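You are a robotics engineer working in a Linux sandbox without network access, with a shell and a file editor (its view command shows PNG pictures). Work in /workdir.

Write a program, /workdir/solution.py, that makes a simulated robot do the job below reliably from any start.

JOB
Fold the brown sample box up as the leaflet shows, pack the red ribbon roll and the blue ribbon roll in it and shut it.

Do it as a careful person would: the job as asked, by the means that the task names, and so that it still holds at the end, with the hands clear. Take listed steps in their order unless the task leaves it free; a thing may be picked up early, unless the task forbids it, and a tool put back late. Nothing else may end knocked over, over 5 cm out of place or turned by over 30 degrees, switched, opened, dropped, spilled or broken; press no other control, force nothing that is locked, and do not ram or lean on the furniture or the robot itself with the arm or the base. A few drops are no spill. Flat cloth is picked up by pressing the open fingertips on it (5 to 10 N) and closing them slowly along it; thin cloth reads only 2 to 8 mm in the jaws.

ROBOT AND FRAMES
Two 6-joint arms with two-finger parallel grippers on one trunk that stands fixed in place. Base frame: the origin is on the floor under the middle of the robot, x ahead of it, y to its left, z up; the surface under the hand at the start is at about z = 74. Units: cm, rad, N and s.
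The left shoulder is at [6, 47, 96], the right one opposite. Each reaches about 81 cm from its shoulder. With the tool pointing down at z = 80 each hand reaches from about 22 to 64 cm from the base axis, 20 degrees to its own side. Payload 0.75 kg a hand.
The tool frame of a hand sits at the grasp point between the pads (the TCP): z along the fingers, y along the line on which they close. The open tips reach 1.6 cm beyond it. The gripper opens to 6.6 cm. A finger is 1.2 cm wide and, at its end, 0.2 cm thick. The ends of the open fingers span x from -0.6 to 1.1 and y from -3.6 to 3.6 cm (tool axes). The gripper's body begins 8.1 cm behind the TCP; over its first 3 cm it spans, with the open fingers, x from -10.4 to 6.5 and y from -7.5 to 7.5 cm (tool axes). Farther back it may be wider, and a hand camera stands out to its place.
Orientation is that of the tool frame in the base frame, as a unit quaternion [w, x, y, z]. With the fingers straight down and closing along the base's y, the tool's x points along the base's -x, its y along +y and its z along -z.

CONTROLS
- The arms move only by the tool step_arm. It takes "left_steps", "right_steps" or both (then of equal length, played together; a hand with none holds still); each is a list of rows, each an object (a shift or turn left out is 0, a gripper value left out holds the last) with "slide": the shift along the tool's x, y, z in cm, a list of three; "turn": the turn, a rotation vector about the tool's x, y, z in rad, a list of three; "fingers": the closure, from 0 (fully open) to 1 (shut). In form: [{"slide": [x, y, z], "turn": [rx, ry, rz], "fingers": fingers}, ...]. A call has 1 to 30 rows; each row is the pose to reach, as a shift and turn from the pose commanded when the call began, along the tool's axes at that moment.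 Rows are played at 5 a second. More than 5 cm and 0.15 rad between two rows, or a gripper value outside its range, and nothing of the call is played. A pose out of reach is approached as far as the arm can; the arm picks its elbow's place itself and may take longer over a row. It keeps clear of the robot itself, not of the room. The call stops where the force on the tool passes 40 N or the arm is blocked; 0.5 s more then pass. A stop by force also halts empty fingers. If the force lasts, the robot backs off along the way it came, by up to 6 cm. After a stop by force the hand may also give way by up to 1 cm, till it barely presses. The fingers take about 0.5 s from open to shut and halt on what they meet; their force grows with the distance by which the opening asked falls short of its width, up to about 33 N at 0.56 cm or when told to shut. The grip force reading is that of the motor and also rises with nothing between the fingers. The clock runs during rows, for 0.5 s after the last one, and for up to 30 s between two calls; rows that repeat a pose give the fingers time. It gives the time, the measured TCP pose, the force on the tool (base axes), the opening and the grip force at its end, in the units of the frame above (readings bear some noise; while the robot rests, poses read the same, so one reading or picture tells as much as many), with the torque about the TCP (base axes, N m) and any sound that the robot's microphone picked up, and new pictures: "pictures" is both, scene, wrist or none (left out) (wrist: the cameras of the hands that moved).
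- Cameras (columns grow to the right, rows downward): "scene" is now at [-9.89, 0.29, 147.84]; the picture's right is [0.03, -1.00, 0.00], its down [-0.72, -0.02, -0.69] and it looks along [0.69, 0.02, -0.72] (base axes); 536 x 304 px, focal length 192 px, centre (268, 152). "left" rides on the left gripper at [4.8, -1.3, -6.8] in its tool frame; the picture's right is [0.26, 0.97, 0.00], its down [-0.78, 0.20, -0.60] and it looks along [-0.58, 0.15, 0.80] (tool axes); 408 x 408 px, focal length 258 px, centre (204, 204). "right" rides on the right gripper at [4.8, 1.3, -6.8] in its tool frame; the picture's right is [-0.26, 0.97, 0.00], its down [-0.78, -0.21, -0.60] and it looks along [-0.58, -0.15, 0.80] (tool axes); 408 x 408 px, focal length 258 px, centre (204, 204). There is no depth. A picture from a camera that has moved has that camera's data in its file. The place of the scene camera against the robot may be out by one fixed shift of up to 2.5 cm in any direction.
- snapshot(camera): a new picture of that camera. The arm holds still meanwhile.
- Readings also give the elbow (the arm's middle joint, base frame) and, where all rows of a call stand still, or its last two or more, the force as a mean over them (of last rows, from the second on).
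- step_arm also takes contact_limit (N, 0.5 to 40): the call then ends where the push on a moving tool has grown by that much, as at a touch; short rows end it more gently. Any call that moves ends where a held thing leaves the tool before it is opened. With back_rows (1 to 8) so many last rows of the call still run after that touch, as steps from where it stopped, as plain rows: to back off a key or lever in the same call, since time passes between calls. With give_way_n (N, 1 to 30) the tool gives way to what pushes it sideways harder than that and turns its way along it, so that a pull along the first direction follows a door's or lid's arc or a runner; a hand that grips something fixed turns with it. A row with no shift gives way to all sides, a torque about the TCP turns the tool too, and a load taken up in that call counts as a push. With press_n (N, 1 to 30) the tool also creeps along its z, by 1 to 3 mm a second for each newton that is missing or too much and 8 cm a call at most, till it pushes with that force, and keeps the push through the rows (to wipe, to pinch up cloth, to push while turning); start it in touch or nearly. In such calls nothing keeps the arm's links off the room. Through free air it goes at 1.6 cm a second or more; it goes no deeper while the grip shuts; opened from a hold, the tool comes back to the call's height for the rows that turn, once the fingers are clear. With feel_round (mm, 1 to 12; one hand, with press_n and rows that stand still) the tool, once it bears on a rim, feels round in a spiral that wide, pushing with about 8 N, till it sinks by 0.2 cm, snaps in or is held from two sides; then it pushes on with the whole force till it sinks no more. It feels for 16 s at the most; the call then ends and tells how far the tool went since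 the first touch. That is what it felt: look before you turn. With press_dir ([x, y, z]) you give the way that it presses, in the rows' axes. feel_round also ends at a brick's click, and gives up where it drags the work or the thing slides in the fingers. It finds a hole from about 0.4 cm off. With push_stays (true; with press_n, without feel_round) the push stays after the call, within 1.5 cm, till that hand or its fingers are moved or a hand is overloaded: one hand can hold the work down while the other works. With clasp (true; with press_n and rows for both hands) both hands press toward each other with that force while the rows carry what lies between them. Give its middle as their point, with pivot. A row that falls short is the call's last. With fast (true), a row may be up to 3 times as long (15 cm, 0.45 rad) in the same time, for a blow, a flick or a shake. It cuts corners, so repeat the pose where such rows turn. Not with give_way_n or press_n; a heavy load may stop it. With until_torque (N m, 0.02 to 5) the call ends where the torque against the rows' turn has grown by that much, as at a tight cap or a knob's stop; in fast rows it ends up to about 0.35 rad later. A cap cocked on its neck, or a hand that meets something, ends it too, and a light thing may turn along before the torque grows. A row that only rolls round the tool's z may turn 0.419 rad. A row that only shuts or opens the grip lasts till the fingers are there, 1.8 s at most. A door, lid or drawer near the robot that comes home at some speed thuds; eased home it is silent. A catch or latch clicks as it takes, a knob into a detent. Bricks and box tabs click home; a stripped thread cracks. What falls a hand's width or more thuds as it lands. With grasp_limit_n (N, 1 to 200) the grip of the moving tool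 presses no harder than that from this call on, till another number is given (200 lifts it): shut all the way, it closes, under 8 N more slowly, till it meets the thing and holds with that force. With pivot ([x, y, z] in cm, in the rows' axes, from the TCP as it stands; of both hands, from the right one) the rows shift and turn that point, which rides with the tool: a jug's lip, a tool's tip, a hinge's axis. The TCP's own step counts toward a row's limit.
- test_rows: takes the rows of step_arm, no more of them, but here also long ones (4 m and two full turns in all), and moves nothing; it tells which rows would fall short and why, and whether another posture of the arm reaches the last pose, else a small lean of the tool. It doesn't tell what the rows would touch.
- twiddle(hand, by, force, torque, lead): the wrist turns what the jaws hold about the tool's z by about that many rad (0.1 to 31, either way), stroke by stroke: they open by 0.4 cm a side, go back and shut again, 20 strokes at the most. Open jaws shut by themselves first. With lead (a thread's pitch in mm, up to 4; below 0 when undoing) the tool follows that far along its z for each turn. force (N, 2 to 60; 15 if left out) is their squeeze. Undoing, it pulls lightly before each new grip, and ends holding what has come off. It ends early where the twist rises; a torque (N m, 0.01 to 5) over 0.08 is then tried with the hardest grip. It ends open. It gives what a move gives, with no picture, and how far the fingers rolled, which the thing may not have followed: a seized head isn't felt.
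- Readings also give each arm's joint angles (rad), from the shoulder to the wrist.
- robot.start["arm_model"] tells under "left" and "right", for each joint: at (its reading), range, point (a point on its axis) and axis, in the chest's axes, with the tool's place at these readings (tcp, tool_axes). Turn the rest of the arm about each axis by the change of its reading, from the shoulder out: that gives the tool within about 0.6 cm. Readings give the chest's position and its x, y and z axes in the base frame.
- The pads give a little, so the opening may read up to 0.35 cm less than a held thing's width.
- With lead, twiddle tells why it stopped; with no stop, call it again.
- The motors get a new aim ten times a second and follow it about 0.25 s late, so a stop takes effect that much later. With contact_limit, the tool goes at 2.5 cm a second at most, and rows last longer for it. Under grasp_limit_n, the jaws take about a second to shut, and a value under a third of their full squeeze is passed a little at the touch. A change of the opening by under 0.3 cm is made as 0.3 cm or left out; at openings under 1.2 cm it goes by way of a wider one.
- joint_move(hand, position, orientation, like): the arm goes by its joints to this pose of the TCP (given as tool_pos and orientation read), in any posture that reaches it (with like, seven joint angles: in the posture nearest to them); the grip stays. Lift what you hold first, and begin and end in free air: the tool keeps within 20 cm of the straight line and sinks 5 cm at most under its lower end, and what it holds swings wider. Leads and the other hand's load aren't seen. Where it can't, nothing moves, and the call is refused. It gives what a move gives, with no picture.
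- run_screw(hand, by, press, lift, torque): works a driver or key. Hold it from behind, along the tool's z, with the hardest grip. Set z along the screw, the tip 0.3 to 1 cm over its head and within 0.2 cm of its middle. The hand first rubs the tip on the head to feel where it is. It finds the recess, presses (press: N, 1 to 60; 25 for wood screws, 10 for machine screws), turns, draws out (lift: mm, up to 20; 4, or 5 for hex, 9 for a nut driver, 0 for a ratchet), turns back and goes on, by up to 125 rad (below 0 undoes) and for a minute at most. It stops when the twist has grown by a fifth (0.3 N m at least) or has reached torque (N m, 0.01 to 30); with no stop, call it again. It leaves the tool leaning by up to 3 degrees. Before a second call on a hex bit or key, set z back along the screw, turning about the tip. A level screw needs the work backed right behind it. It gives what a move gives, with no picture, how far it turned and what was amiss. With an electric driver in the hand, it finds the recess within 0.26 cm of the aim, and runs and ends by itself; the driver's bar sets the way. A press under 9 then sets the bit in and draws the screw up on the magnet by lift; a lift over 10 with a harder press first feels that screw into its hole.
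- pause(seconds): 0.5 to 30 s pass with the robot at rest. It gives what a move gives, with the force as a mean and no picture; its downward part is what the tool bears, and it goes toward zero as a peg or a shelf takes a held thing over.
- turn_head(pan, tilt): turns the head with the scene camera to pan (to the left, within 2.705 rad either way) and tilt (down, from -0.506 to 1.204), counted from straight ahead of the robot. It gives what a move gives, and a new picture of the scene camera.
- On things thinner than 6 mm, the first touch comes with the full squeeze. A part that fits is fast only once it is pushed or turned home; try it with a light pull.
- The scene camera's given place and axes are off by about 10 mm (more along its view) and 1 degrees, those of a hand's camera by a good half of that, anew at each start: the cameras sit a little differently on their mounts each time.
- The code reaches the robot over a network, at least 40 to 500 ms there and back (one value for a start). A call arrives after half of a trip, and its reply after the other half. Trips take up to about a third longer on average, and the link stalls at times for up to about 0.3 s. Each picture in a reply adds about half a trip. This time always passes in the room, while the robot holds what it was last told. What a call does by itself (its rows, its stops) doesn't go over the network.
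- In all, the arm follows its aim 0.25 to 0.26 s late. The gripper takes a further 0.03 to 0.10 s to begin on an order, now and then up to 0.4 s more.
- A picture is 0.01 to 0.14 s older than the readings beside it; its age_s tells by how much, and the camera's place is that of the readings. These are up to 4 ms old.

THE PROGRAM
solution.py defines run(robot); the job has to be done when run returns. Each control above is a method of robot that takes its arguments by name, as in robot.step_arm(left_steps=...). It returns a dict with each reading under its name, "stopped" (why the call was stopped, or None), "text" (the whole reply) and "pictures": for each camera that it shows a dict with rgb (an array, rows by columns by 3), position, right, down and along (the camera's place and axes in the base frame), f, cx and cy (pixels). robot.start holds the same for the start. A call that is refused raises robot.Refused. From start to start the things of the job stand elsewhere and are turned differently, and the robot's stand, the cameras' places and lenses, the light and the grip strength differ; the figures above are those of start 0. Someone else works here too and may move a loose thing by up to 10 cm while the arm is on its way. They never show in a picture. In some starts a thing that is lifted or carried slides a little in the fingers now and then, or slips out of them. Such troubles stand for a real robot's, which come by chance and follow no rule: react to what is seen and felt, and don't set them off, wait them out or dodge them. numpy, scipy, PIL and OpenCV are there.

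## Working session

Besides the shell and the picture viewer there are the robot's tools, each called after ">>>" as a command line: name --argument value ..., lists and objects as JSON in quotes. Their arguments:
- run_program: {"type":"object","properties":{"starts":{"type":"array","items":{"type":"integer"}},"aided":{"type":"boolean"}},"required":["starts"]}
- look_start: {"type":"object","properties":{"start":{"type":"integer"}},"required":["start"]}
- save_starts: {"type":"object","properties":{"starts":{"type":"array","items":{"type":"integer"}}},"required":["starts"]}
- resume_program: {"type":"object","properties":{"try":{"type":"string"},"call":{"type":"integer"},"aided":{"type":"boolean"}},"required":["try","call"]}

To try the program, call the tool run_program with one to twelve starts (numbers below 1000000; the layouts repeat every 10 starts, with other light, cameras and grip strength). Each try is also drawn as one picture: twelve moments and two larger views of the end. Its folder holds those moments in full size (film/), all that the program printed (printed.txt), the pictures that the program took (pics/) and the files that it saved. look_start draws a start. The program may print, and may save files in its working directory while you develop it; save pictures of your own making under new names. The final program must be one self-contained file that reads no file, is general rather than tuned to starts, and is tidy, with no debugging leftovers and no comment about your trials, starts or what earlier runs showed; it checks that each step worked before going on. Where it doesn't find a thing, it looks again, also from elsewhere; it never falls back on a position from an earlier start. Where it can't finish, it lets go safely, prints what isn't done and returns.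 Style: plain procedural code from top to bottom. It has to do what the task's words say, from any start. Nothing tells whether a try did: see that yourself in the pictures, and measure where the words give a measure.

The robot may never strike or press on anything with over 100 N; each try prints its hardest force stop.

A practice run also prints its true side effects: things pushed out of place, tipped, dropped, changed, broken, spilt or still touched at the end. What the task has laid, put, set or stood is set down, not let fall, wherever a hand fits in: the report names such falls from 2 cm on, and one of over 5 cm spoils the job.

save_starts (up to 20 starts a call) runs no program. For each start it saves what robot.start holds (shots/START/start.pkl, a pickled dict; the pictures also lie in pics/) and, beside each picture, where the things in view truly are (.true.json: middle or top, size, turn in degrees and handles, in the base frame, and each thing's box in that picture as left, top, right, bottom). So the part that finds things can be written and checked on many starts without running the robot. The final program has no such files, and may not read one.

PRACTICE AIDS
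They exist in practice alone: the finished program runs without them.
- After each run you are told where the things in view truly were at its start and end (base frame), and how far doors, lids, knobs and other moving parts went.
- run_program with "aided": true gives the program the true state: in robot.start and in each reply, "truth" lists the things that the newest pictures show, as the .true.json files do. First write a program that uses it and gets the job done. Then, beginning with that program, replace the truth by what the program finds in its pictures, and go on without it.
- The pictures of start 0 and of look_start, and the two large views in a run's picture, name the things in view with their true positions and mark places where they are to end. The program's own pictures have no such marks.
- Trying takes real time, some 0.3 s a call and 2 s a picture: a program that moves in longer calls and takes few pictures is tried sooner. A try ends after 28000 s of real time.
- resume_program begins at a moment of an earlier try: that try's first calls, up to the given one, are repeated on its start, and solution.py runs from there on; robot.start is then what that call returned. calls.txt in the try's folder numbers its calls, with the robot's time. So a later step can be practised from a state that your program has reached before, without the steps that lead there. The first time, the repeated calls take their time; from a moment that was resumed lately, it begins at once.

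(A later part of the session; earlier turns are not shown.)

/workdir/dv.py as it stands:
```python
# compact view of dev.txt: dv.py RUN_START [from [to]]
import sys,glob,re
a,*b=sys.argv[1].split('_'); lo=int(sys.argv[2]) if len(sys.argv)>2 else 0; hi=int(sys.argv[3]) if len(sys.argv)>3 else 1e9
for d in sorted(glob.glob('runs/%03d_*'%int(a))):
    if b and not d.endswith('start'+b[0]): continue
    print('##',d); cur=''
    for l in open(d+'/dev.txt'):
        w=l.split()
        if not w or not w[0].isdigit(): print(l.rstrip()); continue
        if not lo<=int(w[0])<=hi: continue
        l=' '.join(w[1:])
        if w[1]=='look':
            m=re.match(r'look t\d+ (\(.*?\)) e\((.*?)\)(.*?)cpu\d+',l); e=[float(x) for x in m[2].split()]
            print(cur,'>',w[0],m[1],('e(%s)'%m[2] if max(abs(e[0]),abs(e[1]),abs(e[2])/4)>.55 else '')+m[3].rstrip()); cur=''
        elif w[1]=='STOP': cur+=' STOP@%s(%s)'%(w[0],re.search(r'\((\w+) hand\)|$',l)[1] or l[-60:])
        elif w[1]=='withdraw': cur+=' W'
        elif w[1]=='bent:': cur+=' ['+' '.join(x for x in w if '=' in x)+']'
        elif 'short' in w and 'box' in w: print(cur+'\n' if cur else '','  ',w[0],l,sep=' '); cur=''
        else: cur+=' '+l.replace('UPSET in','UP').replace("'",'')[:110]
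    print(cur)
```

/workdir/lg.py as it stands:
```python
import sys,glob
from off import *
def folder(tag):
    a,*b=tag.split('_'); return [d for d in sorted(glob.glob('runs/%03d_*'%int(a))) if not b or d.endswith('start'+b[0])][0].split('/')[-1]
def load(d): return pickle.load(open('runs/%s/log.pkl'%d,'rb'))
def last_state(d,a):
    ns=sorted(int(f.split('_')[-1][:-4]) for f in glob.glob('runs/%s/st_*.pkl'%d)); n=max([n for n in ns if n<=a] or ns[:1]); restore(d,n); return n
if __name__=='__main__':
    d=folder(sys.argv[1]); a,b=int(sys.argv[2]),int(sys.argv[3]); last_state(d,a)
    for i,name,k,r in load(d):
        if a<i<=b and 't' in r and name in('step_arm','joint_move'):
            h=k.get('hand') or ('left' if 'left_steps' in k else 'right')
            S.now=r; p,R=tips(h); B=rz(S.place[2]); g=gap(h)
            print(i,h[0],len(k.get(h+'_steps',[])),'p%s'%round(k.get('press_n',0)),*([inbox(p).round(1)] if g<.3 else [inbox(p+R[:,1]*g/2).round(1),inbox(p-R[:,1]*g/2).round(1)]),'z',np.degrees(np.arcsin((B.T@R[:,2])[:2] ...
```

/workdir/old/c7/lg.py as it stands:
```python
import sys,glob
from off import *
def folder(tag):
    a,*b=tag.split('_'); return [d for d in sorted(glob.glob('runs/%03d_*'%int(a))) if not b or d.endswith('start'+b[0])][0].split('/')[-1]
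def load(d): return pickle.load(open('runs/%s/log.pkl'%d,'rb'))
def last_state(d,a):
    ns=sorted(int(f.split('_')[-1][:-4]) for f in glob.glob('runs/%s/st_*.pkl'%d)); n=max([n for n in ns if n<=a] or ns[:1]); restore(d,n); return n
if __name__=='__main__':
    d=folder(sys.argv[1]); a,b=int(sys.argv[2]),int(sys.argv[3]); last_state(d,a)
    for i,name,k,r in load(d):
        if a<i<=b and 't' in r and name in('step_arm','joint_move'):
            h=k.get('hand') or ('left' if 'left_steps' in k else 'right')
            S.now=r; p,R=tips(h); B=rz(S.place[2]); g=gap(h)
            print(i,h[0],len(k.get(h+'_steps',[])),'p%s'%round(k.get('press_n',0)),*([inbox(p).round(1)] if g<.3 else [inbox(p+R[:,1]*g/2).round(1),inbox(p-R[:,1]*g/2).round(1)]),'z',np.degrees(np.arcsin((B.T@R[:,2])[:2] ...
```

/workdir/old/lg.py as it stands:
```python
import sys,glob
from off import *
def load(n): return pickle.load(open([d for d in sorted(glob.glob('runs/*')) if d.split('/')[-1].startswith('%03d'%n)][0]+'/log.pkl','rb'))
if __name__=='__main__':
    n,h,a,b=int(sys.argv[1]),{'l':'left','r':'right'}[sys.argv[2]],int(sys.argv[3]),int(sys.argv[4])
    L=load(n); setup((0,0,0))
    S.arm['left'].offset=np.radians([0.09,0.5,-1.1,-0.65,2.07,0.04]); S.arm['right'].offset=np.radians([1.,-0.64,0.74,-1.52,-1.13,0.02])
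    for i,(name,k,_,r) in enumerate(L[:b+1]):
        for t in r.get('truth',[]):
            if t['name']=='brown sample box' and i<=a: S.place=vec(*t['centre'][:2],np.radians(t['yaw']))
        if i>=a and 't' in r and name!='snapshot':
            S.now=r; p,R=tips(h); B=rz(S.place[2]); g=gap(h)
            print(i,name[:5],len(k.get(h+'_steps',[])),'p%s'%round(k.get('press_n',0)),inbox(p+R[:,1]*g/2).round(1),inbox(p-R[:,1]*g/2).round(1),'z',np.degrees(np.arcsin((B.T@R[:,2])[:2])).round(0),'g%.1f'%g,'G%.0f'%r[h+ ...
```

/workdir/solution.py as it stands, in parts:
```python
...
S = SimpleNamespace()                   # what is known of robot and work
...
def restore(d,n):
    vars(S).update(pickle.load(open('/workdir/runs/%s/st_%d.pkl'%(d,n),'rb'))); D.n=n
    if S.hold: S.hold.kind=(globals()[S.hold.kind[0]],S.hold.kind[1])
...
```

View /workdir/runs/072_start2/film.png

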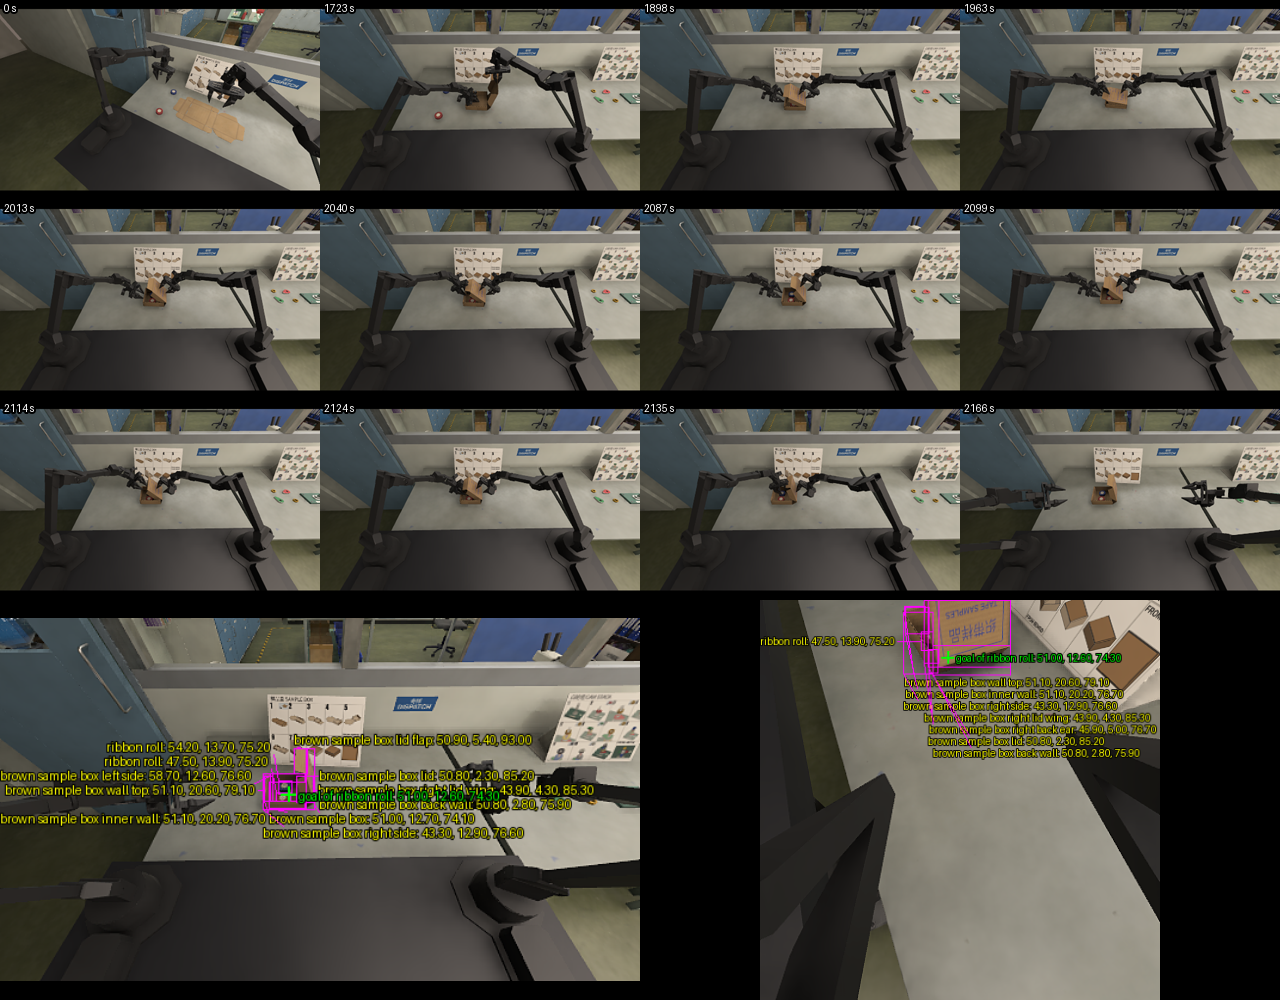

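```bash
cd /workdir; python dv.py 72_2 915 1109 | cut -c1-170 | sed 's/\[ */[/g; s/  */ /g'
```

```text
## runs/072_start2
 > 915 (44.4 3.4 178) e(-0.0 1.1 1) FL=73/76
 lift_lid arrange plan_lid 0.7 cpu21 > 925 (45.1 2.3 178) e(-0.1 0.9 1)
 930 [-0. 28.2 6.3] short 0.3 r [-0.3 28.3 6.3] g0.2 [-1. -0. -5.] box [-0.1 1. ] 0 BW=8 LID=6 FL=65
 932 [-0. 26.8 10.3] short 0.2 r [-0.2 26.9 10.2] g0.2 [-3. -1. -6.] box [-0.2 1.1] 0 BW=15 LID=12 FL=56
 934 [0. 24.6 14. ] short 0.2 r [0.1 24.5 13.8] g0.2 [3. 1. -6.] box [-0.2 1.2] 0 BW=18 LID=24 FL=44
 936 [0. 21.6 17.1] short 0.7 r [0.2 21.7 16.5] g0.2 [7. 4. -8.] box [-0.1 1.3] 0 BW=23 LID=33 FL=34
 938 [0. 18.1 19.6] short 0.2 r [0.1 18.1 19.5] g0.2 [9. 8. -8.] box [-0.2 1.3] 0 BW=46 LID=20 FL=28
 940 [-0. 14.1 21.3] short 0.2 r [-0. 14.3 21.1] g0.2 [11. 11. -9.] box [-0.2 1.3] 0 BW=59 LID=18 FL=21
 > 947 (45.4 2.1 178) e(-0.0 1.2 2) WT=90/84 IW=90/95 BW=18/22 LID=17/12 FL=48/50
 raise_back_wall
 951 [0. 23.1 11.1] short 0.2 r [0. 23.3 11.1] g6.4 [1. 1. -6.] box [-0.1 1.2] 0 BW=28 LID=30
 953 [0. 16.8 14.5] short 0.4 r [-0. 17.1 14.3] g6.4 [8. 5. 1.] box [-0.2 1.2] 0 BW=52 LID=25
 955 [0. 10.7 15. ] short 0.3 r [-0.2 10.9 14.8] g6.4 [7. 6. 0.] box [-0.2 1.2] 0 BW=71 LID=29
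 957 [0. 6.2 11.5] short 0.4 r [-0.3 6.3 11.5] g6.4 [7. 8. 3.] box [-0.2 1.2] 0 BW=90 LID=31
 > 963 (45.5 1.1 179) LBE=95/84 RBE=73/84 WT=90/84 IW=90/95 BW=44/36 LID=4/13 FL=106/50
 > 972 (44.7 3.0 179) e(-0.1 1.3 1) LBE=86/84 RBE=82/84 WT=90/84 IW=90/95 BW=33/34 LID=13/12 FL=49/50
 move_roll red [41.44 4.08 74.3 ] > 996 (44.7 3.0 179) e(-0.1 1.3 1) WT=90/84 IW=90/95
 move_roll blue [48.05 3.96 74.3 ] > 1020 (44.7 3.0 179) e(-0.1 1.3 1) WT=90/84 IW=90/95
 shut_lid
 1027 [-0. 20.7 12.9] short 0.2 r [-0.1 21. 12.8] g6.4 [0. 0. -5.] box [-0.1 1.3] 0 BW=49 LID=15 FL=50
 1029 [0. 15.3 15.1] short 0.4 r [0.2 15.6 14.9] g6.4 [7. 4. 0.] box [0. 1.2] 0 BW=64 LID=18 FL=50
 1031 [0. 10.4 15.1] short 0.4 r [-0.2 10.6 14.9] g6.4 [7. 6. -1.] box [-0.1 1. ] 0 BW=77 LID=21 FL=50
 1033 [-0. 6.5 12.2] short 0.4 r [-0.3 6.7 12.3] g6.4 [7. 7. 1.] box [-0.1 1. ] 0 BW=90 LID=26 FL=50
 1035 [0. 5.7 10.1] short 0.4 r [-0.4 5.8 10.3] g6.4 [7. 8. 3.] box [-0.1 1. ] 0 BW=90 LID=37 FL=50
 1037 [0. 5.5 8. ] short 0.3 r [-0.2 5.4 8.2] g6.4 [-1. -1. 5.] box [-0.1 1. ] 0 BW=90 LID=49 FL=50
 1039 [0. 5.6 6.3] short 1.2 r [-0.2 5.4 7.4] g6.4 [-0. 4. 14.] box [-0.2 0.9] 0 BW=91 LID=53 FL=50
 1042 [0. 5.6 6.3] short 1.4 r [-0.5 5.2 7.6] g6.5 [6. 8. 24.] box [-0.4 0.7] 0 BW=91 LID=52 FL=50
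 1046 [-0. -6.9 14.6] short 0.2 l [-0.2 -6.9 14.5] g4.9 [6. -4. 3.] box [-0.6 0.5] 0 BW=90 LID=52 FL=50
 1048 [-0. -6.6 13.1] short 0.2 l [-0.1 -6.6 12.9] g4.9 [-2. 0. 3.] box [-0.6 0.5] 0 BW=90 LID=52 FL=50
 1050 [0. -6. 12.2] short 0.4 l [-0.2 -6.3 12.5] g4.9 [12. -11. 7.] box [-0.8 0.5] 0 BW=89 LID=55 FL=50
 1053 [0. -5.5 11.6] short 1.1 l [-0.8 -6.2 11.9] g4.3 [3. -11. 6.] box [-1.2 0.4] 1 BW=83 LID=65 FL=50
 1057 [-0. -5.1 10.1] short 1.5 l [-1.1 -6.1 10.2] g3.6 [-10. -6. 3.] box [-1.5 0.6] 14 BW=86 LID=82 FL=43
 1060 [-0. -5. 7.9] short 2.8 l [-2. -6.5 9. ] g3.1 [8. -5. 2.] box [-2. 0.8] 13 BW=87 LID=86 FL=26
 1064 [0. -5. 6.1] short 3.1 l [-2.2 -7.1 6.9] g3.1 [-1. -3. 2.] box [-2.1 1.2] 8 BW=87 LID=89 FL=17
 1068 [-0. -4. 10.1] short 2.5 l [-1.7 -5.6 11. ] g3.5 [-9. 5. -4.] box [-2. 1.3] 0 BW=85 LID=68 FL=37
 1071 [-0. -4.6 7.9] short 2.9 l [-2. -6.5 8.7] g3.2 [7. -3. 4.] box [-2.1 1.5] 0 BW=86 LID=77 FL=21
 1075 [0. -4.6 6.1] short 3.3 l [-2.3 -6.7 7. ] g3.2 [-5. 1. 2.] box [-2.3 1.7] 0 BW=86 LID=82 FL=14
 1079 [-0. -3.5 10.1] short 2.5 l [-1.7 -5.2 11. ] g3.5 [4. -1. 1.] box [-2.2 1.7] 0 BW=86 LID=65 FL=37
 1082 [-0. -4. 7.9] short 2.7 l [-1.9 -5.9 8.6] g3.1 [-3. 2. 1.] box [-2.2 1.6] 0 BW=86 LID=76 FL=16
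 1086 [0. -4.1 6.1] short 3.1 l [-2.1 -6.3 6.8] g3.1 [4. -3. 1.] box [-2.3 1.8] 0 BW=86 LID=83 FL=7
 1090 [-0. -3.1 10.1] short 2.5 l [-1.7 -4.8 10.8] g3.4 [1. -1. 2.] box [-2.2 1.7] 0 BW=87 LID=65 FL=31
 1093 [-0. -3.7 7.9] short 2.9 l [-2. -5.5 8.9] g3.1 [-2. 1. 3.] box [-2.3 1.7] 0 BW=86 LID=75 FL=17
 1097 [0. -3.8 6.1] short 3.2 l [-2.2 -5.9 6.9] g3.1 [2. -2. -2.] box [-2.4 1.8] 0 BW=86 LID=82 FL=4
 UP shut_lid [g:2068, shut_lid:1787] W > 1109 (47.1 2.9 176) e(-0.0 1.2 2) LBE=82/86 RBE=79/86 WT=90/83 IW=90/96 BW=54/52 LID=51/54 RW=99/95 FL=117/28
 shut_lid
```

```bash
cd /workdir; python dv.py 72_7 | grep -v short | tail -12 | cut -c1-260; python dv.py 72_7 1 | awk '/shut_lid/{c++} c==1' | cut -c1-170 | sed 's/\[ */[/g; s/  */ /g' | head -50; ls runs/072_start2/film
```

```text
 stroke lid flap > 1102 (44.2 1.5 177) 
 stroke lid flap > 1123 (45.2 3.2 175) 
 stroke lid flap > 1148 (46.0 4.2 174)  FL=77/80
 lift_lid arrange plan_lid 0.7 cpu23 > 1158 (46.7 3.1 173)  FL=80/80
 > 1180 (46.9 2.9 173)  WT=90/78 IW=90/101 BW=17/19 LID=19/16 FL=47/49
 raise_back_wall
 > 1196 (46.7 0.8 174) e(-0.2 -2.3 0) LBE=100/82 RBE=86/82 WT=90/78 IW=90/101 BW=48/27 LID=0/24 FL=105/49
 > 1205 (46.3 3.6 174)  LBE=82/81 WT=90/78 IW=90/101 BW=25/26 LID=24/23 FL=46/49
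 move_roll red [43.16 4.97 74.3 ] > 1229 (46.3 3.6 174)  WT=90/78 IW=90/101
 move_roll blue [49.73 4.26 74.3 ] > 1253 (46.3 3.6 174)  WT=90/78 IW=90/101
 shut_lid
 UP shut_lid [g:2068, shut_lid:1787] W W W W W W W end real 1010
 shut_lid
 1260 [-0. 20. 13.] short 0.2 r [-0.1 20.2 13. ] g6.6 [0. 1. -4.] box [0. -0.2] 0 BW=34 LID=36 FL=49
 1262 [0. 14.1 15.1] short 0.4 r [0. 14.5 14.8] g6.6 [7. 7. -0.] box [0.1 -0.3] 0 BW=52 LID=37 FL=49
 1264 [-0. 9. 13.6] short 0.5 r [-0.3 9.3 13.4] g6.6 [7. 8. 0.] box [-0. -0.3] 0 BW=65 LID=46 FL=49
 1266 [0. 5.7 10.2] short 0.5 r [-0.4 5.7 10.5] g6.6 [6. 8. 3.] box [-0. -0.3] 0 BW=74 LID=58 FL=49
 1268 [0. 5.5 8.8] short 1.4 r [-0.4 5.1 10. ] g6.6 [-2. 0. 11.] box [-0. -0.3] 0 BW=77 LID=59 FL=49
 1270 [0. 5.5 7.4] short 1.1 r [-0.3 4.8 8.2] g6.4 [-2. -1. 14.] box [-0. -0.3] 0 BW=82 LID=61 FL=49
 1272 [0. 5.6 6.3] short 2.2 r [-0.2 4.7 8.3] g6.4 [1. -1. 23.] box [-0. -0.3] 0 BW=85 LID=75 FL=49
 1275 [0. 5.6 6.3] short 1.5 r [-0.2 4.8 7.5] g6.4 [-4. -6. 10.] box [-0.1 -0.2] 0 BW=86 LID=80 FL=50
 1279 [0. -7.1 14.6] short 0.4 l [-0.2 -6.9 14.9] g5.0 [2. -2. 2.] box [-0.1 -0.1] 0 BW=86 LID=83 FL=50
 1281 [0. -6.7 13.1] short 0.2 l [-0. -6.6 12.9] g5.0 [-1. 1. 3.] box [-0.1 -0.1] 0 BW=87 LID=84 FL=50
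 1283 [0. -6.1 12.2] short 0.1 l [0. -6.1 12.2] g5.0 [8. -4. 2.] box [-0.1 0. ] 0 BW=87 LID=85 FL=50
 1285 [-0. -5.6 11.6] short 0.2 l [-0.1 -5.8 11.6] g4.5 [9. -3. 2.] box [-0.1 0. ] 0 BW=87 LID=86 FL=50
 1287 [0. -5.8 10.1] short 0.2 l [0.1 -5.7 10. ] g3.6 [-1. 0. 3.] box [0. 0.] 0 BW=87 LID=87 FL=50
 1289 [-0. -6.3 7.9] short 0.1 l [0. -6.3 7.8] g3.2 [-1. 2. 3.] box [0. 0.1] 0 BW=87 LID=87 FL=50
 1293 [0. -6.4 6.1] short 0.8 l [-0.4 -6.3 6.8] g3.1 [7. -7. 21.] box [-0.3 0.3] 0 BW=87 LID=88 FL=43
 1296 [0. -5.2 10.1] short 0.4 l [0.3 -5.1 10. ] g3.7 [1. 0. -5.] box [-0.3 0.4] 0 BW=87 LID=88 FL=41
 1298 [-0. -5.7 7.9] short 0.2 l [0.1 -5.6 7.7] g3.1 [-2. 1. 2.] box [-0.3 0.4] 0 BW=87 LID=88 FL=41
 1302 [0. -5.8 6.1] short 0.9 l [-0.4 -5.6 6.9] g3.0 [10. -7. 20.] box [-0.6 0.6] 0 BW=87 LID=91 FL=15
 1305 [-0. -4.6 10.1] short 0.4 l [0.3 -4.5 9.9] g3.6 [0. 1. -5.] box [-0.6 0.6] 0 BW=88 LID=89 FL=28
 1307 [-0. -5.1 7.9] short 0.3 l [0.1 -5. 7.7] g3.4 [-0. 1. 3.] box [-0.6 0.6] 0 BW=88 LID=89 FL=29
 1311 [0. -5.2 6.1] short 0.8 l [-0.3 -4.9 6.7] g3.1 [15. -9. 21.] box [-0.9 0.7] 0 BW=87 LID=92 FL=-18
 1315 [-0. -4.1 10.1] short 0.7 l [-0.3 -4.5 9.7] g3.7 [-0. -4. -4.] box [-0.9 0.7] 0 BW=88 LID=80 FL=-8
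 1317 [-0. -4.7 7.9] short 0.4 l [-0.2 -4.9 7.7] g3.2 [-1. -2. 3.] box [-0.9 0.7] 0 BW=87 LID=88 FL=-14
 1321 [0. -4.7 6.1] short 0.8 l [-0.4 -4.9 6.7] g3.0 [3. -8. 17.] box [-1. 0.8] 0 BW=87 LID=92 FL=-18
00_0s.png
01_1723s.png
02_1898s.png
03_1963s.png
04_2013s.png
05_2040s.png
06_2087s.png
07_2099s.png
08_2114s.png
09_2124s.png
10_2135s.png
11_2166s.png
```

```bash
cd /workdir; cat > fm.py <<'E'
import sys,glob,cv2,numpy as np
# fm.py RUN_START x0 y0 x1 y1 scale idx...
a,b=sys.argv[1].split('_'); d=[x for x in glob.glob('runs/%03d_start%s'%(int(a),b))][0]
x0,y0,x1,y1=map(float,sys.argv[2:6]); sc=float(sys.argv[6]); fs=sorted(glob.glob(d+'/film/*.png')); ims=[]
for i in sys.argv[7:]:
    im=cv2.imread(fs[int(i)]); H,W=im.shape[:2]; c=im[int(y0*H):int(y1*H),int(x0*W):int(x1*W)]; c=cv2.resize(c,None,fx=sc,fy=sc,interpolation=cv2.INTER_CUBIC)
    cv2.putText(c,fs[int(i)].split('/')[-1],(3,14),0,.5,(0,255,255),1); ims.append(c)
n=min(len(ims),3); ims+=[0*ims[0]]*(-len(ims)%n)
cv2.imwrite('v/a.png',np.vstack([np.hstack(ims[i:i+n]) for i in range(0,len(ims),n)])); print(H,W)
E
python fm.py 72_2 .35 .25 .65 .6 2.2 1 2 3 4 5 6; python m4.py 72_2 1024 1066 | cut -c1-200; cat m4.py
```

```text
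400 640
1024 joint_move l [-0.1 -8.9  3.9] z[-0.    0.64 -0.77] F[ 5. -4.  3.] | r [-0.  32.2 14.6] z[ 0.   -0.57 -0.82] F[7. 1. 1.] |
1025 step_arm l [-0.1 -8.8  3.8] z[-0.    0.64 -0.77] F[ 5. -3.  3.] | r [ 0.  27.3  6.6] z[-0.   -0.57 -0.82] F[7. 3. 2.] |
1026 step_arm l [-0.2 -8.8  3.9] z[-0.01  0.64 -0.77] F[ 4. -3.  3.] | r [-0.1 21.  12.8] z[-0.   -0.57 -0.82] F[ 0.  0. -5.] |
1028 step_arm l [-0.2 -8.8  3.8] z[-0.    0.64 -0.77] F[ 3. -2.  2.] | r [ 0.2 15.6 14.9] z[ 0.01 -0.57 -0.82] F[7. 4. 0.] |
1030 step_arm l [-0.2 -8.8  3.8] z[-0.    0.64 -0.77] F[ 3. -3.  2.] | r [-0.2 10.6 14.9] z[-0.   -0.57 -0.82] F[ 7.  6. -1.] |
1032 step_arm l [-0.2 -8.8  3.9] z[-0.    0.64 -0.77] F[ 3. -2.  1.] | r [-0.3  6.7 12.3] z[-0.01 -0.58 -0.82] F[7. 7. 1.] |
1034 step_arm l [-0.2 -8.8  3.9] z[-0.    0.64 -0.77] F[ 2. -2.  2.] | r [-0.4  5.8 10.3] z[-0.01 -0.58 -0.82] F[7. 8. 3.] |
1036 step_arm l [-0.2 -8.8  3.8] z[-0.    0.64 -0.77] F[ 2. -2.  1.] | r [-0.2  5.4  8.2] z[-0.01 -0.58 -0.82] F[-1. -1.  5.] |
1038 step_arm l [-0.2 -8.8  3.8] z[-0.    0.64 -0.77] F[ 2. -2.  2.] | r [-0.2  5.4  7.4] z[-0.01 -0.59 -0.81] F[-0.  4. 14.] |
1040 step_arm l [-0.4 -9.   3.7] z[-0.01  0.64 -0.77] F[ 1. -3.  1.] | r [-0.3  5.2  7.5] z[-0.01 -0.6  -0.8 ] F[ 7.  8. 22.] |
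1041 step_arm l [-0.4 -9.1  3.7] z[-0.01  0.64 -0.77] F[ 1. -4.  1.] | r [-0.5  5.2  7.6] z[-0.02 -0.61 -0.8 ] F[ 6.  8. 24.] |
1043 step_arm l [ -0.  -15.8   7.9] z[ 0.    0.64 -0.77] F[-8.  2. -4.] | r [-0.6  5.1  7.5] z[-0.02 -0.61 -0.79] F[ 5.  5. 23.] |
1044 joint_move l [ 0.2 -9.1 17.3] z[ 0.    0.7  -0.71] F[ 0. -1. -3.] | r [-0.5  5.   7.6] z[-0.02 -0.61 -0.79] F[ 5.  5. 22.] |
1045 step_arm l [-0.2 -6.9 14.5] z[-0.    0.7  -0.71] F[ 6. -4.  3.] | r [-0.6  5.   7.6] z[-0.02 -0.61 -0.79] F[ 5.  3. 21.] |
1047 step_arm l [-0.1 -6.6 12.9] z[-0.01  0.71 -0.71] F[-2.  0.  3.] | r [-0.6  5.   7.6] z[-0.03 -0.61 -0.79] F[ 5.  3. 21.] |
1049 step_arm l [-0.2 -6.3 12.5] z[-0.    0.71 -0.71] F[ 12. -11.   7.] | r [-0.7  5.1  7.5] z[-0.03 -0.61 -0.79] F[ 5.  7. 23.] |
1051 step_arm l [-0.6 -6.3 11.9] z[-0.01  0.71 -0.7 ] F[ 10. -12.   9.] | r [-0.9  5.4  7.4] z[-0.03 -0.61 -0.79] F[ 5. 10. 25.] |
1052 step_arm l [-0.8 -6.2 11.9] z[-0.02  0.71 -0.71] F[  3. -11.   6.] | r [-1.   5.5  7.4] z[-0.03 -0.61 -0.8 ] F[ 4.  8. 23.] |
1054 step_arm l [-1.  -6.3 10.3] z[-0.03  0.7  -0.71] F[ -0. -11.  10.] | r [-1.1  6.   7.2] z[-0.02 -0.6  -0.8 ] F[ 7. 13. 27.] |
1055 step_arm l [-1.1 -6.3 10.1] z[-0.04  0.7  -0.71] F[ -5. -10.   5.] | r [-1.3  6.1  7.3] z[-0.03 -0.6  -0.8 ] F[ 6. 12. 27.] |
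1056 step_arm l [-1.1 -6.1 10.2] z[-0.05  0.71 -0.71] F[-10.  -6.   3.] | r [-1.3  6.2  7.2] z[-0.02 -0.6  -0.8 ] F[ 5. 13. 26.] |
1058 step_arm l [-1.4 -6.7  8.5] z[-0.05  0.7  -0.71] F[ 2. -1.  1.] | r [-1.6  6.3  7.3] z[-0.03 -0.6  -0.8 ] F[2. 1. 3.] |
1059 step_arm l [-2.  -6.5  9. ] z[-0.07  0.71 -0.7 ] F[ 8. -5.  2.] | r [-1.6  6.3  7.3] z[-0.03 -0.6  -0.8 ] F[1. 2. 3.] |
1061 step_arm l [-2.2 -7.1  7.1] z[-0.07  0.7  -0.71] F[-1. -2.  5.] | r [-1.6  6.3  7.3] z[-0.03 -0.6  -0.8 ] F[1. 1. 3.] |
1062 step_arm l [-2.1 -7.1  6.9] z[-0.07  0.7  -0.71] F[ 1. -2.  4.] | r [-1.7  6.2  7.4] z[-0.03 -0.6  -0.8 ] F[1. 1. 3.] |
1063 step_arm l [-2.2 -7.1  6.9] z[-0.07  0.7  -0.71] F[-1. -3.  2.] | r [-1.8  6.3  7.5] z[-0.03 -0.6  -0.8 ] F[2. 2. 3.] |
1065 step_arm l [-1.9 -5.7 11.1] z[-0.06  0.7  -0.71] F[ 1. -1. -4.] | r [-1.8  6.3  7.5] z[-0.03 -0.6  -0.8 ] F[0. 2. 3.] |
1066 step_arm l [-1.9 -5.6 11.1] z[-0.06  0.71 -0.7 ] F[-10.   5.  -3.] | r [-1.8  6.3  7.5] z[-0.03 -0.6  -0.8 ] F[0. 1. 3.] |
from lg import *
d=folder(sys.argv[1]); a,b=int(sys.argv[2]),int(sys.argv[3]); last_state(d,a); B=rz(S.place[2]).T
for i,name,k,r in load(d):
    if a<=i<=b and 't' in r:
        S.now=r; print(i,name,*['%s %s z%s F%s |'%(h[0],inbox(tips(h)[0]).round(1),(B@tips(h)[1][:,2]).round(2),(B@vec(*r[h+'_force'])).round(0)) for h in HANDS])
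```

View /workdir/v/a.png

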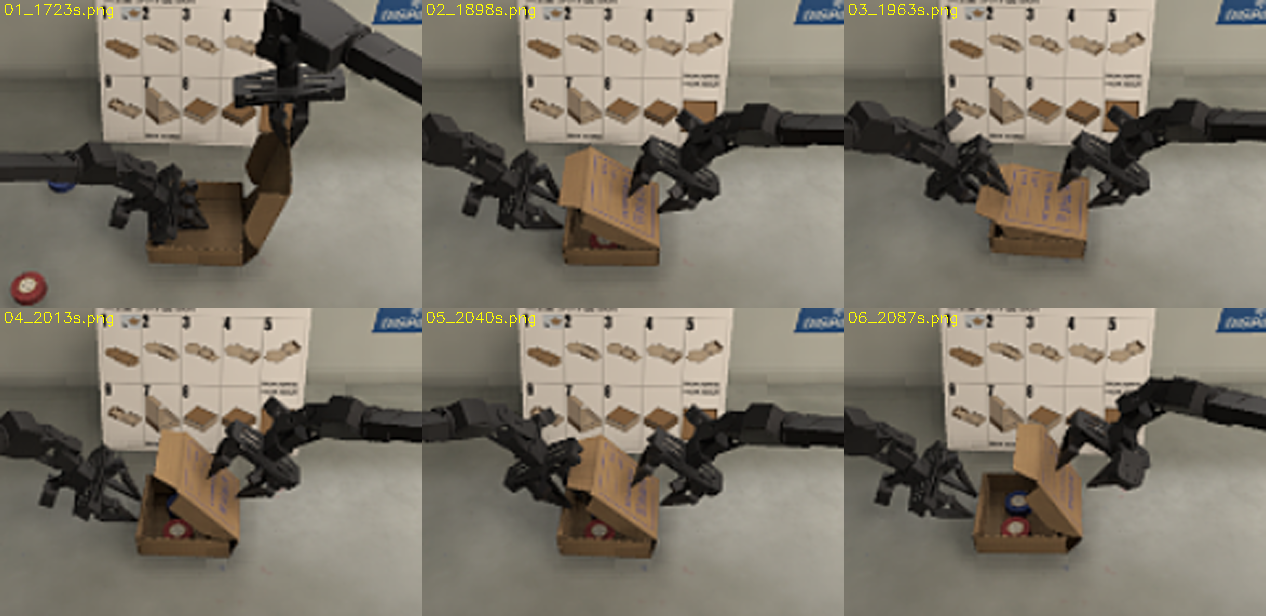

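```bash
cd /workdir; cat > rr.py <<'E'
from lg import *
d=folder(sys.argv[1]); a,b=int(sys.argv[2]),int(sys.argv[3]); last_state(d,a)
for i,name,k,r in load(d):
    if a<=i<=b and name=='step_arm':
        h='left' if 'left_steps' in k else 'right'; rows=k[h+'_steps']
        print(i,h[0],len(rows),np.round(rows[-1]['slide'],2),np.round(rows[-1]['turn'],3),np.round(r[h+'_tool_pos'],1),np.round(r[h+'_joint angles'],2),'g%.1f %.0f'%(r[h+'_finger_gap'],r[h+'_grip_force']),r['stopped'],[x for x in r if x not in ('t','stopped','text','pictures','truth') and not x.startswith(('left_','right_','chest','head'))])
E
python rr.py 72_2 1045 1068; python dv.py 72_0 | grep -v short | cut -c1-230 | tail -62
```

```text
1045 l 6 [0.16 1.47 4.37] [-0.01  0.01 -0.02] [45.7 10.  89.9] [ 0.53  0.5   0.    1.61  0.97  0.81 -0.1 ] g4.9 0 None ["left joints allow a turn about the tool's z of"]
1047 l 3 [0.59 1.59 1.49] [-0.01  0.01 -0.01] [45.6  9.8 88.3] [ 0.53  0.53  0.    1.63  1.01  0.78 -0.14] g4.9 0 None ["left joints allow a turn about the tool's z of"]
1049 l 2 [-0.46 -0.37  0.8 ] [ 0.01 -0.01  0.01] [45.7  9.5 87.8] [ 0.54  0.55  0.    1.62  1.02  0.78 -0.15] g4.9 0 None ["left joints allow a turn about the tool's z of"]
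1051 l 2 [0.06 0.03 0.81] [-0.  0. -0.] [46.1  9.4 87.2] [ 0.54  0.56  0.    1.61  1.03  0.76 -0.16] g4.3 0 None ["left joints allow a turn about the tool's z of"]
1052 l 2 [ 0.56 -0.29  0.29] [-0.    0.   -0.01] [46.2  9.4 87.1] [ 0.54  0.56  0.    1.61  1.03  0.76 -0.15] g4.3 0 None ["left joints allow a turn about the tool's z of"]
1054 l 3 [0.96 1.18 1.82] [-0.01  0.01  0.  ] [46.4  9.6 85.6] [ 0.54  0.59  0.    1.62  1.05  0.72 -0.18] g3.6 0 None ["left joints allow a turn about the tool's z of"]
1055 l 2 [ 0.33 -0.92 -0.06] [ 0.01 -0.01 -0.01] [46.5  9.5 85.5] [ 0.54  0.59  0.    1.62  1.06  0.71 -0.17] g3.6 0 None ["left joints allow a turn about the tool's z of"]
1056 l 1 [-0.05 -0.28 -0.27] [ 0.   -0.    0.01] [46.5  9.4 85.5] [ 0.54  0.59  0.    1.63  1.07  0.7  -0.18] g3.6 0 None ["left joints allow a turn about the tool's z of"]
1058 l 4 [0.35 2.41 2.28] [-0.01  0.01 -0.  ] [46.8 10.  83.8] [ 0.53  0.62  0.    1.63  1.1   0.69 -0.24] g3.3 0 stopped in row 4 (left hand): the held thing left the tool; the commanded pose is now the measured one ["left joints allow a turn about the tool's z of", 'stopped in row 4 (left hand)']
1059 l 1 [-0.6  -0.59  0.02] [ 0.01 -0.01  0.01] [47.3  9.8 84.2] [ 0.53  0.62  0.    1.62  1.1   0.68 -0.24] g3.1 1 None ["left joints allow a turn about the tool's z of"]
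1061 l 4 [0.48 2.66 1.28] [-0.02  0.01 -0.02] [47.6 10.4 82.3] [ 0.52  0.66  0.    1.63  1.14  0.67 -0.3 ] g3.1 1 None ["left joints allow a turn about the tool's z of"]
1062 l 1 [-0.08 -0.05 -0.  ] [ 0. -0.  0.] [47.6 10.4 82.2] [ 0.52  0.66  0.    1.63  1.14  0.67 -0.3 ] g3.1 0 None ["left joints allow a turn about the tool's z of"]
1063 l 1 [-0.15 -0.33 -0.1 ] [ 0. -0.  0.] [47.6 10.4 82.2] [ 0.52  0.66  0.    1.63  1.14  0.66 -0.3 ] g3.1 1 None ["left joints allow a turn about the tool's z of"]
1065 l 7 [-0.12 -5.34 -2.98] [ 0.03 -0.01  0.02] [47.3  8.8 86.4] [ 0.55  0.59  0.    1.58  1.04  0.71 -0.14] g3.4 0 None ["left joints allow a turn about the tool's z of"]
1066 l 1 [0.35 0.67 0.12] [-0.01  0.01 -0.  ] [47.2  8.8 86.4] [ 0.55  0.59  0.    1.59  1.06  0.7  -0.17] g3.5 0 None ["left joints allow a turn about the tool's z of"]
1067 l 1 [-0.    0.17  0.  ] [-0. -0. -0.] [47.1  8.9 86.3] [ 0.55  0.59  0.    1.6   1.06  0.7  -0.17] g3.5 0 None ["left joints allow a turn about the tool's z of"]
## runs/072_start0
 calibrated miss 0.28 [ 0.2 0.2 -0.6 0.5 -0.4 5.9] [-0.7 -0.1 -0.2 0.1 2.1 -0. ] move_roll red [60. 8. 74.] > 85 (32.5 -18.8 151) 
 move_roll blue [ 60. -24. 74.] > 109 (32.5 -18.8 151) 
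 stroke left side > 138 (32.3 -18.8 147)  LS=3/8
 stroke left side > 169 (31.8 -18.7 143) 
 stroke left side > 194 (31.4 -18.7 141) 
 stroke left side > 220 (30.6 -18.6 139)  LS=71/72
 bend left side 154 [LS=141 LFE=-14 LBE=-14] > 235 (29.7 -18.6 139)  LS=82/81
 stroke right side carry [40. -8. 3.14] > 249 (40.2 -7.8 180) 
 > 279 (40.7 -7.6 182) 
 stroke right side > 307 (41.7 -7.6 184) 
 stroke right side STOP@315(right) UP stroke [slide:300, nudge:276, play:260] W > 322 (42.8 -7.0 183) 
 stroke right side > 345 (43.6 -6.7 187)  RS=30/35
 stroke right side > 368 (44.6 -6.4 188)  RS=67/69
 bend right side 154 [RS=147 RFE=-28 RBE=-28] > 384 (44.3 -6.4 189)  RS=85/83 RFE=-10/-11 RBE=-11/-11
 stroke inner wall carry [ 37. -14. 3.14] > 397 (36.9 -13.8 181) 
 > 424 (37.0 -14.6 183) 
 stroke inner wall > 448 (37.5 -15.5 185) 
 carry [40. -8. 3.14] > 461 (40.1 -7.8 180) 
 fold_ear 1 1 > 471 (40.6 -8.7 180)  RFE=-15/-11
 > 491 (40.7 -8.9 180)  RS=77/79 RBE=78/78
 fold_ear -1 1 > 511 (40.8 -9.0 180)  LS=77/76 LBE=80/79
 fold_ear 1 -1 > 520 (40.3 -8.3 181)  RBE=74/78
 > 530 (40.7 -7.9 181)  RBE=70/78
 > 550 (40.8 -7.8 181)  RFE=81/83 RBE=71/78
 fold_ear -1 -1 > 571 (40.9 -7.8 181)  LFE=84/82 RBE=70/78
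 raise_front > 589 (41.1 -7.9 181)  LFE=80/82 RBE=70/78 FW=42/43 IW=18
 > 598 (40.6 -8.3 180)  RBE=74/78
 erect 1 > 611 (40.5 -8.1 181)  RS=83/84 RBE=74/78
 erect -1 > 624 (40.5 -8.3 182)  LS=81 RBE=74/78
 roll_over > 634 (40.7 -7.9 183)  RBE=73/78
 HEARD click, click > 690 (40.0 -8.4 182)  LS=88/89 RS=90/89 LFE=81/90 RFE=81/90 RBE=74/78 FW=86/89 WT=55/89 IW=117/90
 stroke left lid wing > 719 (37.8 -8.6 183) 
 stroke left lid wing > 743 (35.9 -8.6 183) 
 stroke left lid wing > 766 (34.8 -8.5 180)  RBE=73/78 LW=33/28
 stroke left lid wing > 791 (33.5 -8.7 179)  RBE=73/78 LW=66/66
 bend left lid wing 168 [LW=159] > 808 (33.4 -8.9 178)  RBE=73/78 LW=89/89
 stroke right lid wing carry [40. -8. 3.14] > 822 (39.7 -8.2 180) 
 > 853 (40.6 -8.1 179) 
 stroke right lid wing > 875 (41.5 -8.0 181) 
 stroke right lid wing > 897 (42.9 -7.8 181) 
 stroke right lid wing > 919 (42.9 -7.8 182)  RW=64/66
 bend right lid wing 168 [RW=169] > 935 (43.0 -7.8 181)  RW=94/95
 stroke lid flap > 965 (43.3 -5.3 179) 
 stroke lid flap > 988 (43.5 -3.4 178) 
 stroke lid flap > 1014 (44.2 -3.1 177)  RBE=72/77 FL=69/76
 lift_lid arrange plan_lid 0.7 cpu10 > 1024 (44.8 -4.4 177)  LBE=78/78 FL=73/76
 > 1046 (45.1 -4.8 177)  RBE=73/78 WT=90/80 IW=90/99 BW=20/19 LID=13/15 FL=48/49
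 raise_back_wall
 > 1062 (45.3 -4.7 178)  LBE=82/82 RBE=88/82 WT=90/80 IW=90/99 BW=27/28 LID=18/18
 raise_back_wall
 > 1078 (45.3 -4.6 178)  LBE=77/83 WT=90/80 IW=90/99 BW=36/33 LID=13/19
 > 1087 (44.4 -3.6 178)  LBE=81/83 WT=90/80 IW=90/99 LID=13/17
 move_roll red [41.18 -2.48 74.3 ] score 0.5 margin 0.8 left UP move_roll [g:2068, move_roll:1851] W > 1103 (44.5 -3.6 178)  WT=90/80 IW=90/99
 move_roll blue [47.81 -2.69 74.3 ] > 1129 (44.5 -3.6 178)  WT=90/80 IW=90/99 LID=13/17
 move_roll red [41.21 -2.48 74.3 ] score -0.4 margin -0.4 left UP move_roll [move_roll:1838, feasible:2092, feasible:1084] W > 1133 (44.5 -3.6 178)  RBE=78/83 WT=90/80 IW=90/99
 move_roll red [41.21 -2.47 74.3 ] score -0.4 margin -0.4 left UP move_roll [move_roll:1838, feasible:2092, feasible:1084] W > 1137 (44.5 -3.6 178)  LBE=79/83 RBE=77/83 WT=90/80 IW=90/99 LID=13/17
 move_roll red [41.21 -2.48 74.3 ] score -0.4 margin -0.4 left UP move_roll [move_roll:1838, feasible:2092, feasible:1084] W > 1141 (44.5 -3.6 178)  RBE=78/83 WT=90/80 IW=90/99
 move_roll red [41.21 -2.48 74.3 ] score -0.4 margin -0.4 left UP move_roll [move_roll:1838, feasible:2092, feasible:1084] W > 1145 (44.5 -3.6 178)  RBE=78/83 WT=90/80 IW=90/99
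 W end real 826
```

```bash
cd /workdir; sed -n 1848,1852p solution.py; python - <<'E'
from lg import *
L=load('072_start0'); last=None
for i,n,k,r in L:
    t=[tuple(np.round(t['centre'],1)) for t in r.get('truth',[]) if 'roll' in t['name']]
    if len(t)==2 and t!=last and sorted(t)!=sorted(last or []): print(i,n,r.get('t'),[tuple(map(float,x)) for x in t]); last=t
for n in (1087,1103,1129):
    restore('072_start0',n); print(n,S.rolls)
E
python rr.py 72_0 1087 1100 | cut -c1-170
```

```text
    strive(h, tip, R, FULL_GAP, 1, 1)
    nudge(h, gaps=0, hold=4, grasp_limit_n=25)
    if gap(h) < ROLL_WIDTH - .9:
        raise Upset
    S.laden = h
1 turn_head 1.1 [(52.2, 0.3, 74.9), (56.9, -10.1, 74.9)]
69 step_arm 77.5 [(52.2, 0.2, 75.0), (56.9, -10.1, 74.9)]
70 step_arm 79.1 [(51.9, 0.4, 82.0), (56.9, -10.1, 74.9)]
71 step_arm 81.7 [(53.2, 1.7, 82.4), (56.9, -10.1, 74.9)]
72 step_arm 84.5 [(54.5, 2.9, 82.4), (56.9, -10.1, 74.9)]
73 step_arm 87.1 [(56.2, 4.2, 82.3), (56.9, -10.1, 74.9)]
74 step_arm 89.7 [(57.1, 5.7, 81.8), (56.9, -10.1, 74.9)]
75 step_arm 92.4 [(58.5, 7.0, 81.9), (56.9, -10.1, 74.9)]
76 step_arm 95.0 [(59.6, 8.3, 81.8), (56.9, -10.1, 74.9)]
77 step_arm 96.4 [(59.7, 8.4, 76.7), (56.9, -10.1, 74.9)]
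78 step_arm 97.6 [(59.8, 8.4, 75.1), (56.9, -10.1, 74.9)]
79 step_arm 99.0 [(59.8, 8.4, 74.9), (56.9, -10.1, 74.9)]
93 step_arm 115.8 [(59.8, 8.4, 74.9), (56.9, -10.2, 75.0)]
94 step_arm 117.4 [(59.8, 8.4, 74.9), (57.0, -10.2, 82.4)]
95 step_arm 119.7 [(59.8, 8.4, 74.9), (57.4, -12.4, 82.2)]
96 step_arm 121.9 [(59.8, 8.4, 74.9), (58.0, -14.6, 82.3)]
97 step_arm 124.1 [(59.8, 8.4, 74.9), (58.5, -16.7, 82.1)]
98 step_arm 126.2 [(59.8, 8.4, 74.9), (59.1, -19.1, 82.1)]
99 step_arm 128.4 [(59.8, 8.4, 74.9), (59.7, -21.3, 82.1)]
100 step_arm 130.6 [(59.8, 8.4, 74.9), (60.2, -23.3, 82.0)]
101 step_arm 132.0 [(59.8, 8.4, 74.9), (60.3, -23.4, 77.0)]
102 step_arm 133.2 [(59.8, 8.4, 74.9), (60.3, -23.4, 75.5)]
103 step_arm 134.6 [(59.8, 8.4, 74.9), (60.2, -23.5, 74.9)]
334 step_arm 484.6 [(59.8, 8.4, 74.9), (60.5, -23.4, 74.9)]
335 step_arm 487.4 [(59.8, 8.4, 74.9), (60.7, -23.4, 74.9)]
336 step_arm 489.0 [(59.8, 8.4, 74.9), (60.9, -23.4, 74.9)]
337 step_arm 492.8 [(59.8, 8.4, 74.9), (61.1, -23.4, 74.9)]
357 step_arm 519.8 [(59.8, 8.4, 74.9), (61.3, -23.4, 74.9)]
358 step_arm 521.2 [(59.8, 8.4, 74.9), (61.4, -23.3, 74.9)]
359 step_arm 524.0 [(59.8, 8.4, 74.9), (61.5, -23.3, 74.9)]
361 step_arm 529.4 [(59.8, 8.4, 74.9), (61.7, -23.3, 74.9)]
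377 step_arm 554.8 [(59.8, 8.4, 74.9), (61.7, -23.2, 74.9)]
1092 step_arm 1619.0 [(62.6, 1.9, 74.9), (61.7, -23.2, 74.9)]
1093 step_arm 1619.8 [(62.8, 1.5, 74.9), (61.7, -23.2, 74.9)]
1111 step_arm 1646.0 [(62.8, 1.5, 74.9), (61.8, -23.3, 74.9)]
1112 step_arm 1647.6 [(62.8, 1.5, 74.9), (61.5, -23.2, 82.5)]
1113 step_arm 1648.8 [(62.8, 1.5, 74.9), (59.4, -19.6, 82.4)]
1114 step_arm 1650.0 [(62.8, 1.5, 74.9), (57.0, -16.3, 82.4)]
1115 step_arm 1651.2 [(62.8, 1.5, 74.9), (54.7, -12.7, 82.4)]
1116 step_arm 1652.4 [(62.8, 1.5, 74.9), (52.4, -9.1, 82.8)]
1117 step_arm 1653.5 [(62.8, 1.5, 74.9), (49.9, -5.8, 82.9)]
1118 step_arm 1654.9 [(62.8, 1.5, 74.9), (47.7, -2.3, 82.9)]
1119 step_arm 1656.3 [(62.8, 1.5, 74.9), (47.9, -2.3, 77.5)]
1120 step_arm 1657.5 [(62.8, 1.5, 74.9), (47.9, -2.4, 75.8)]
1121 step_arm 1659.1 [(62.8, 1.5, 74.9), (47.7, -2.6, 75.2)]
1087 {'red': array([60.11,  7.9 ]), 'blue': array([ 61.76, -23.69])}
1103 {'red': array([63.11,  0.79]), 'blue': array([ 61.78, -23.71])}
1129 {'red': array([63.1 ,  0.78]), 'blue': array([47.96, -2.33])}
1090 l 3 [0. 0. 0.] [-0.  0. -0.] [60.   8.4 85.2] [ 0.61  1.02  0.    0.65  0.04  1.06 -0.24] g6.6 0 None ["left joints allow a turn about the tool's z of", 'stops so fa
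1092 l 5 [ 2.19 -0.12  6.12] [ 0.01 -0.   -0.01] [60.4  8.  78.9] [ 0.61  1.13  0.    0.64  0.05  0.97 -0.24] g6.6 0 None ["left joints allow a turn about the tool's z of
1093 l 1 [0. 0. 0.] [0. 0. 0.] [60.4  8.  78.9] [ 0.61  1.13  0.    0.64  0.05  0.97 -0.24] g6.6 0 None ["left joints allow a turn about the tool's z of", 'stops so far']
1094 l 5 [ 1.02 -0.12  2.29] [0. 0. 0.] [60.4  8.1 76.2] [ 0.61  1.18  0.    0.65  0.06  0.92 -0.25] g6.6 0 None ["left joints allow a turn about the tool's z of", 'stops
1095 l 5 [0. 0. 0.] [ 0. -0.  0.] [60.5  8.  76.2] [ 0.61  1.18  0.    0.65  0.06  0.91 -0.25] g0.0 26 None ["left joints allow a turn about the tool's z of", 'stops so f
1096 l 3 [0. 0. 0.] [-0. -0. -0.] [60.5  7.9 76.2] [ 0.61  1.18  0.    0.65  0.06  0.9  -0.25] g1.5 0 None ["left joints allow a turn about the tool's z of", 'stops so fa
1097 l 10 [ -4.47   0.96 -13.07] [-0.02 -0.05 -0.01] [59.6  9.2 88.1] [ 0.6   0.92  0.    0.77  0.05  1.03 -0.25] g1.5 0 None ["left joints allow a turn about the tool's 
1099 l 2 [0. 0. 0.] [ 0.  0. -0.] [32.  32.5 97.2] [-0.15 -0.2   0.    2.57  1.37  1.19  0.58] g6.6 0 None ["left joints allow a turn about the tool's z of", 'stops so fa
```

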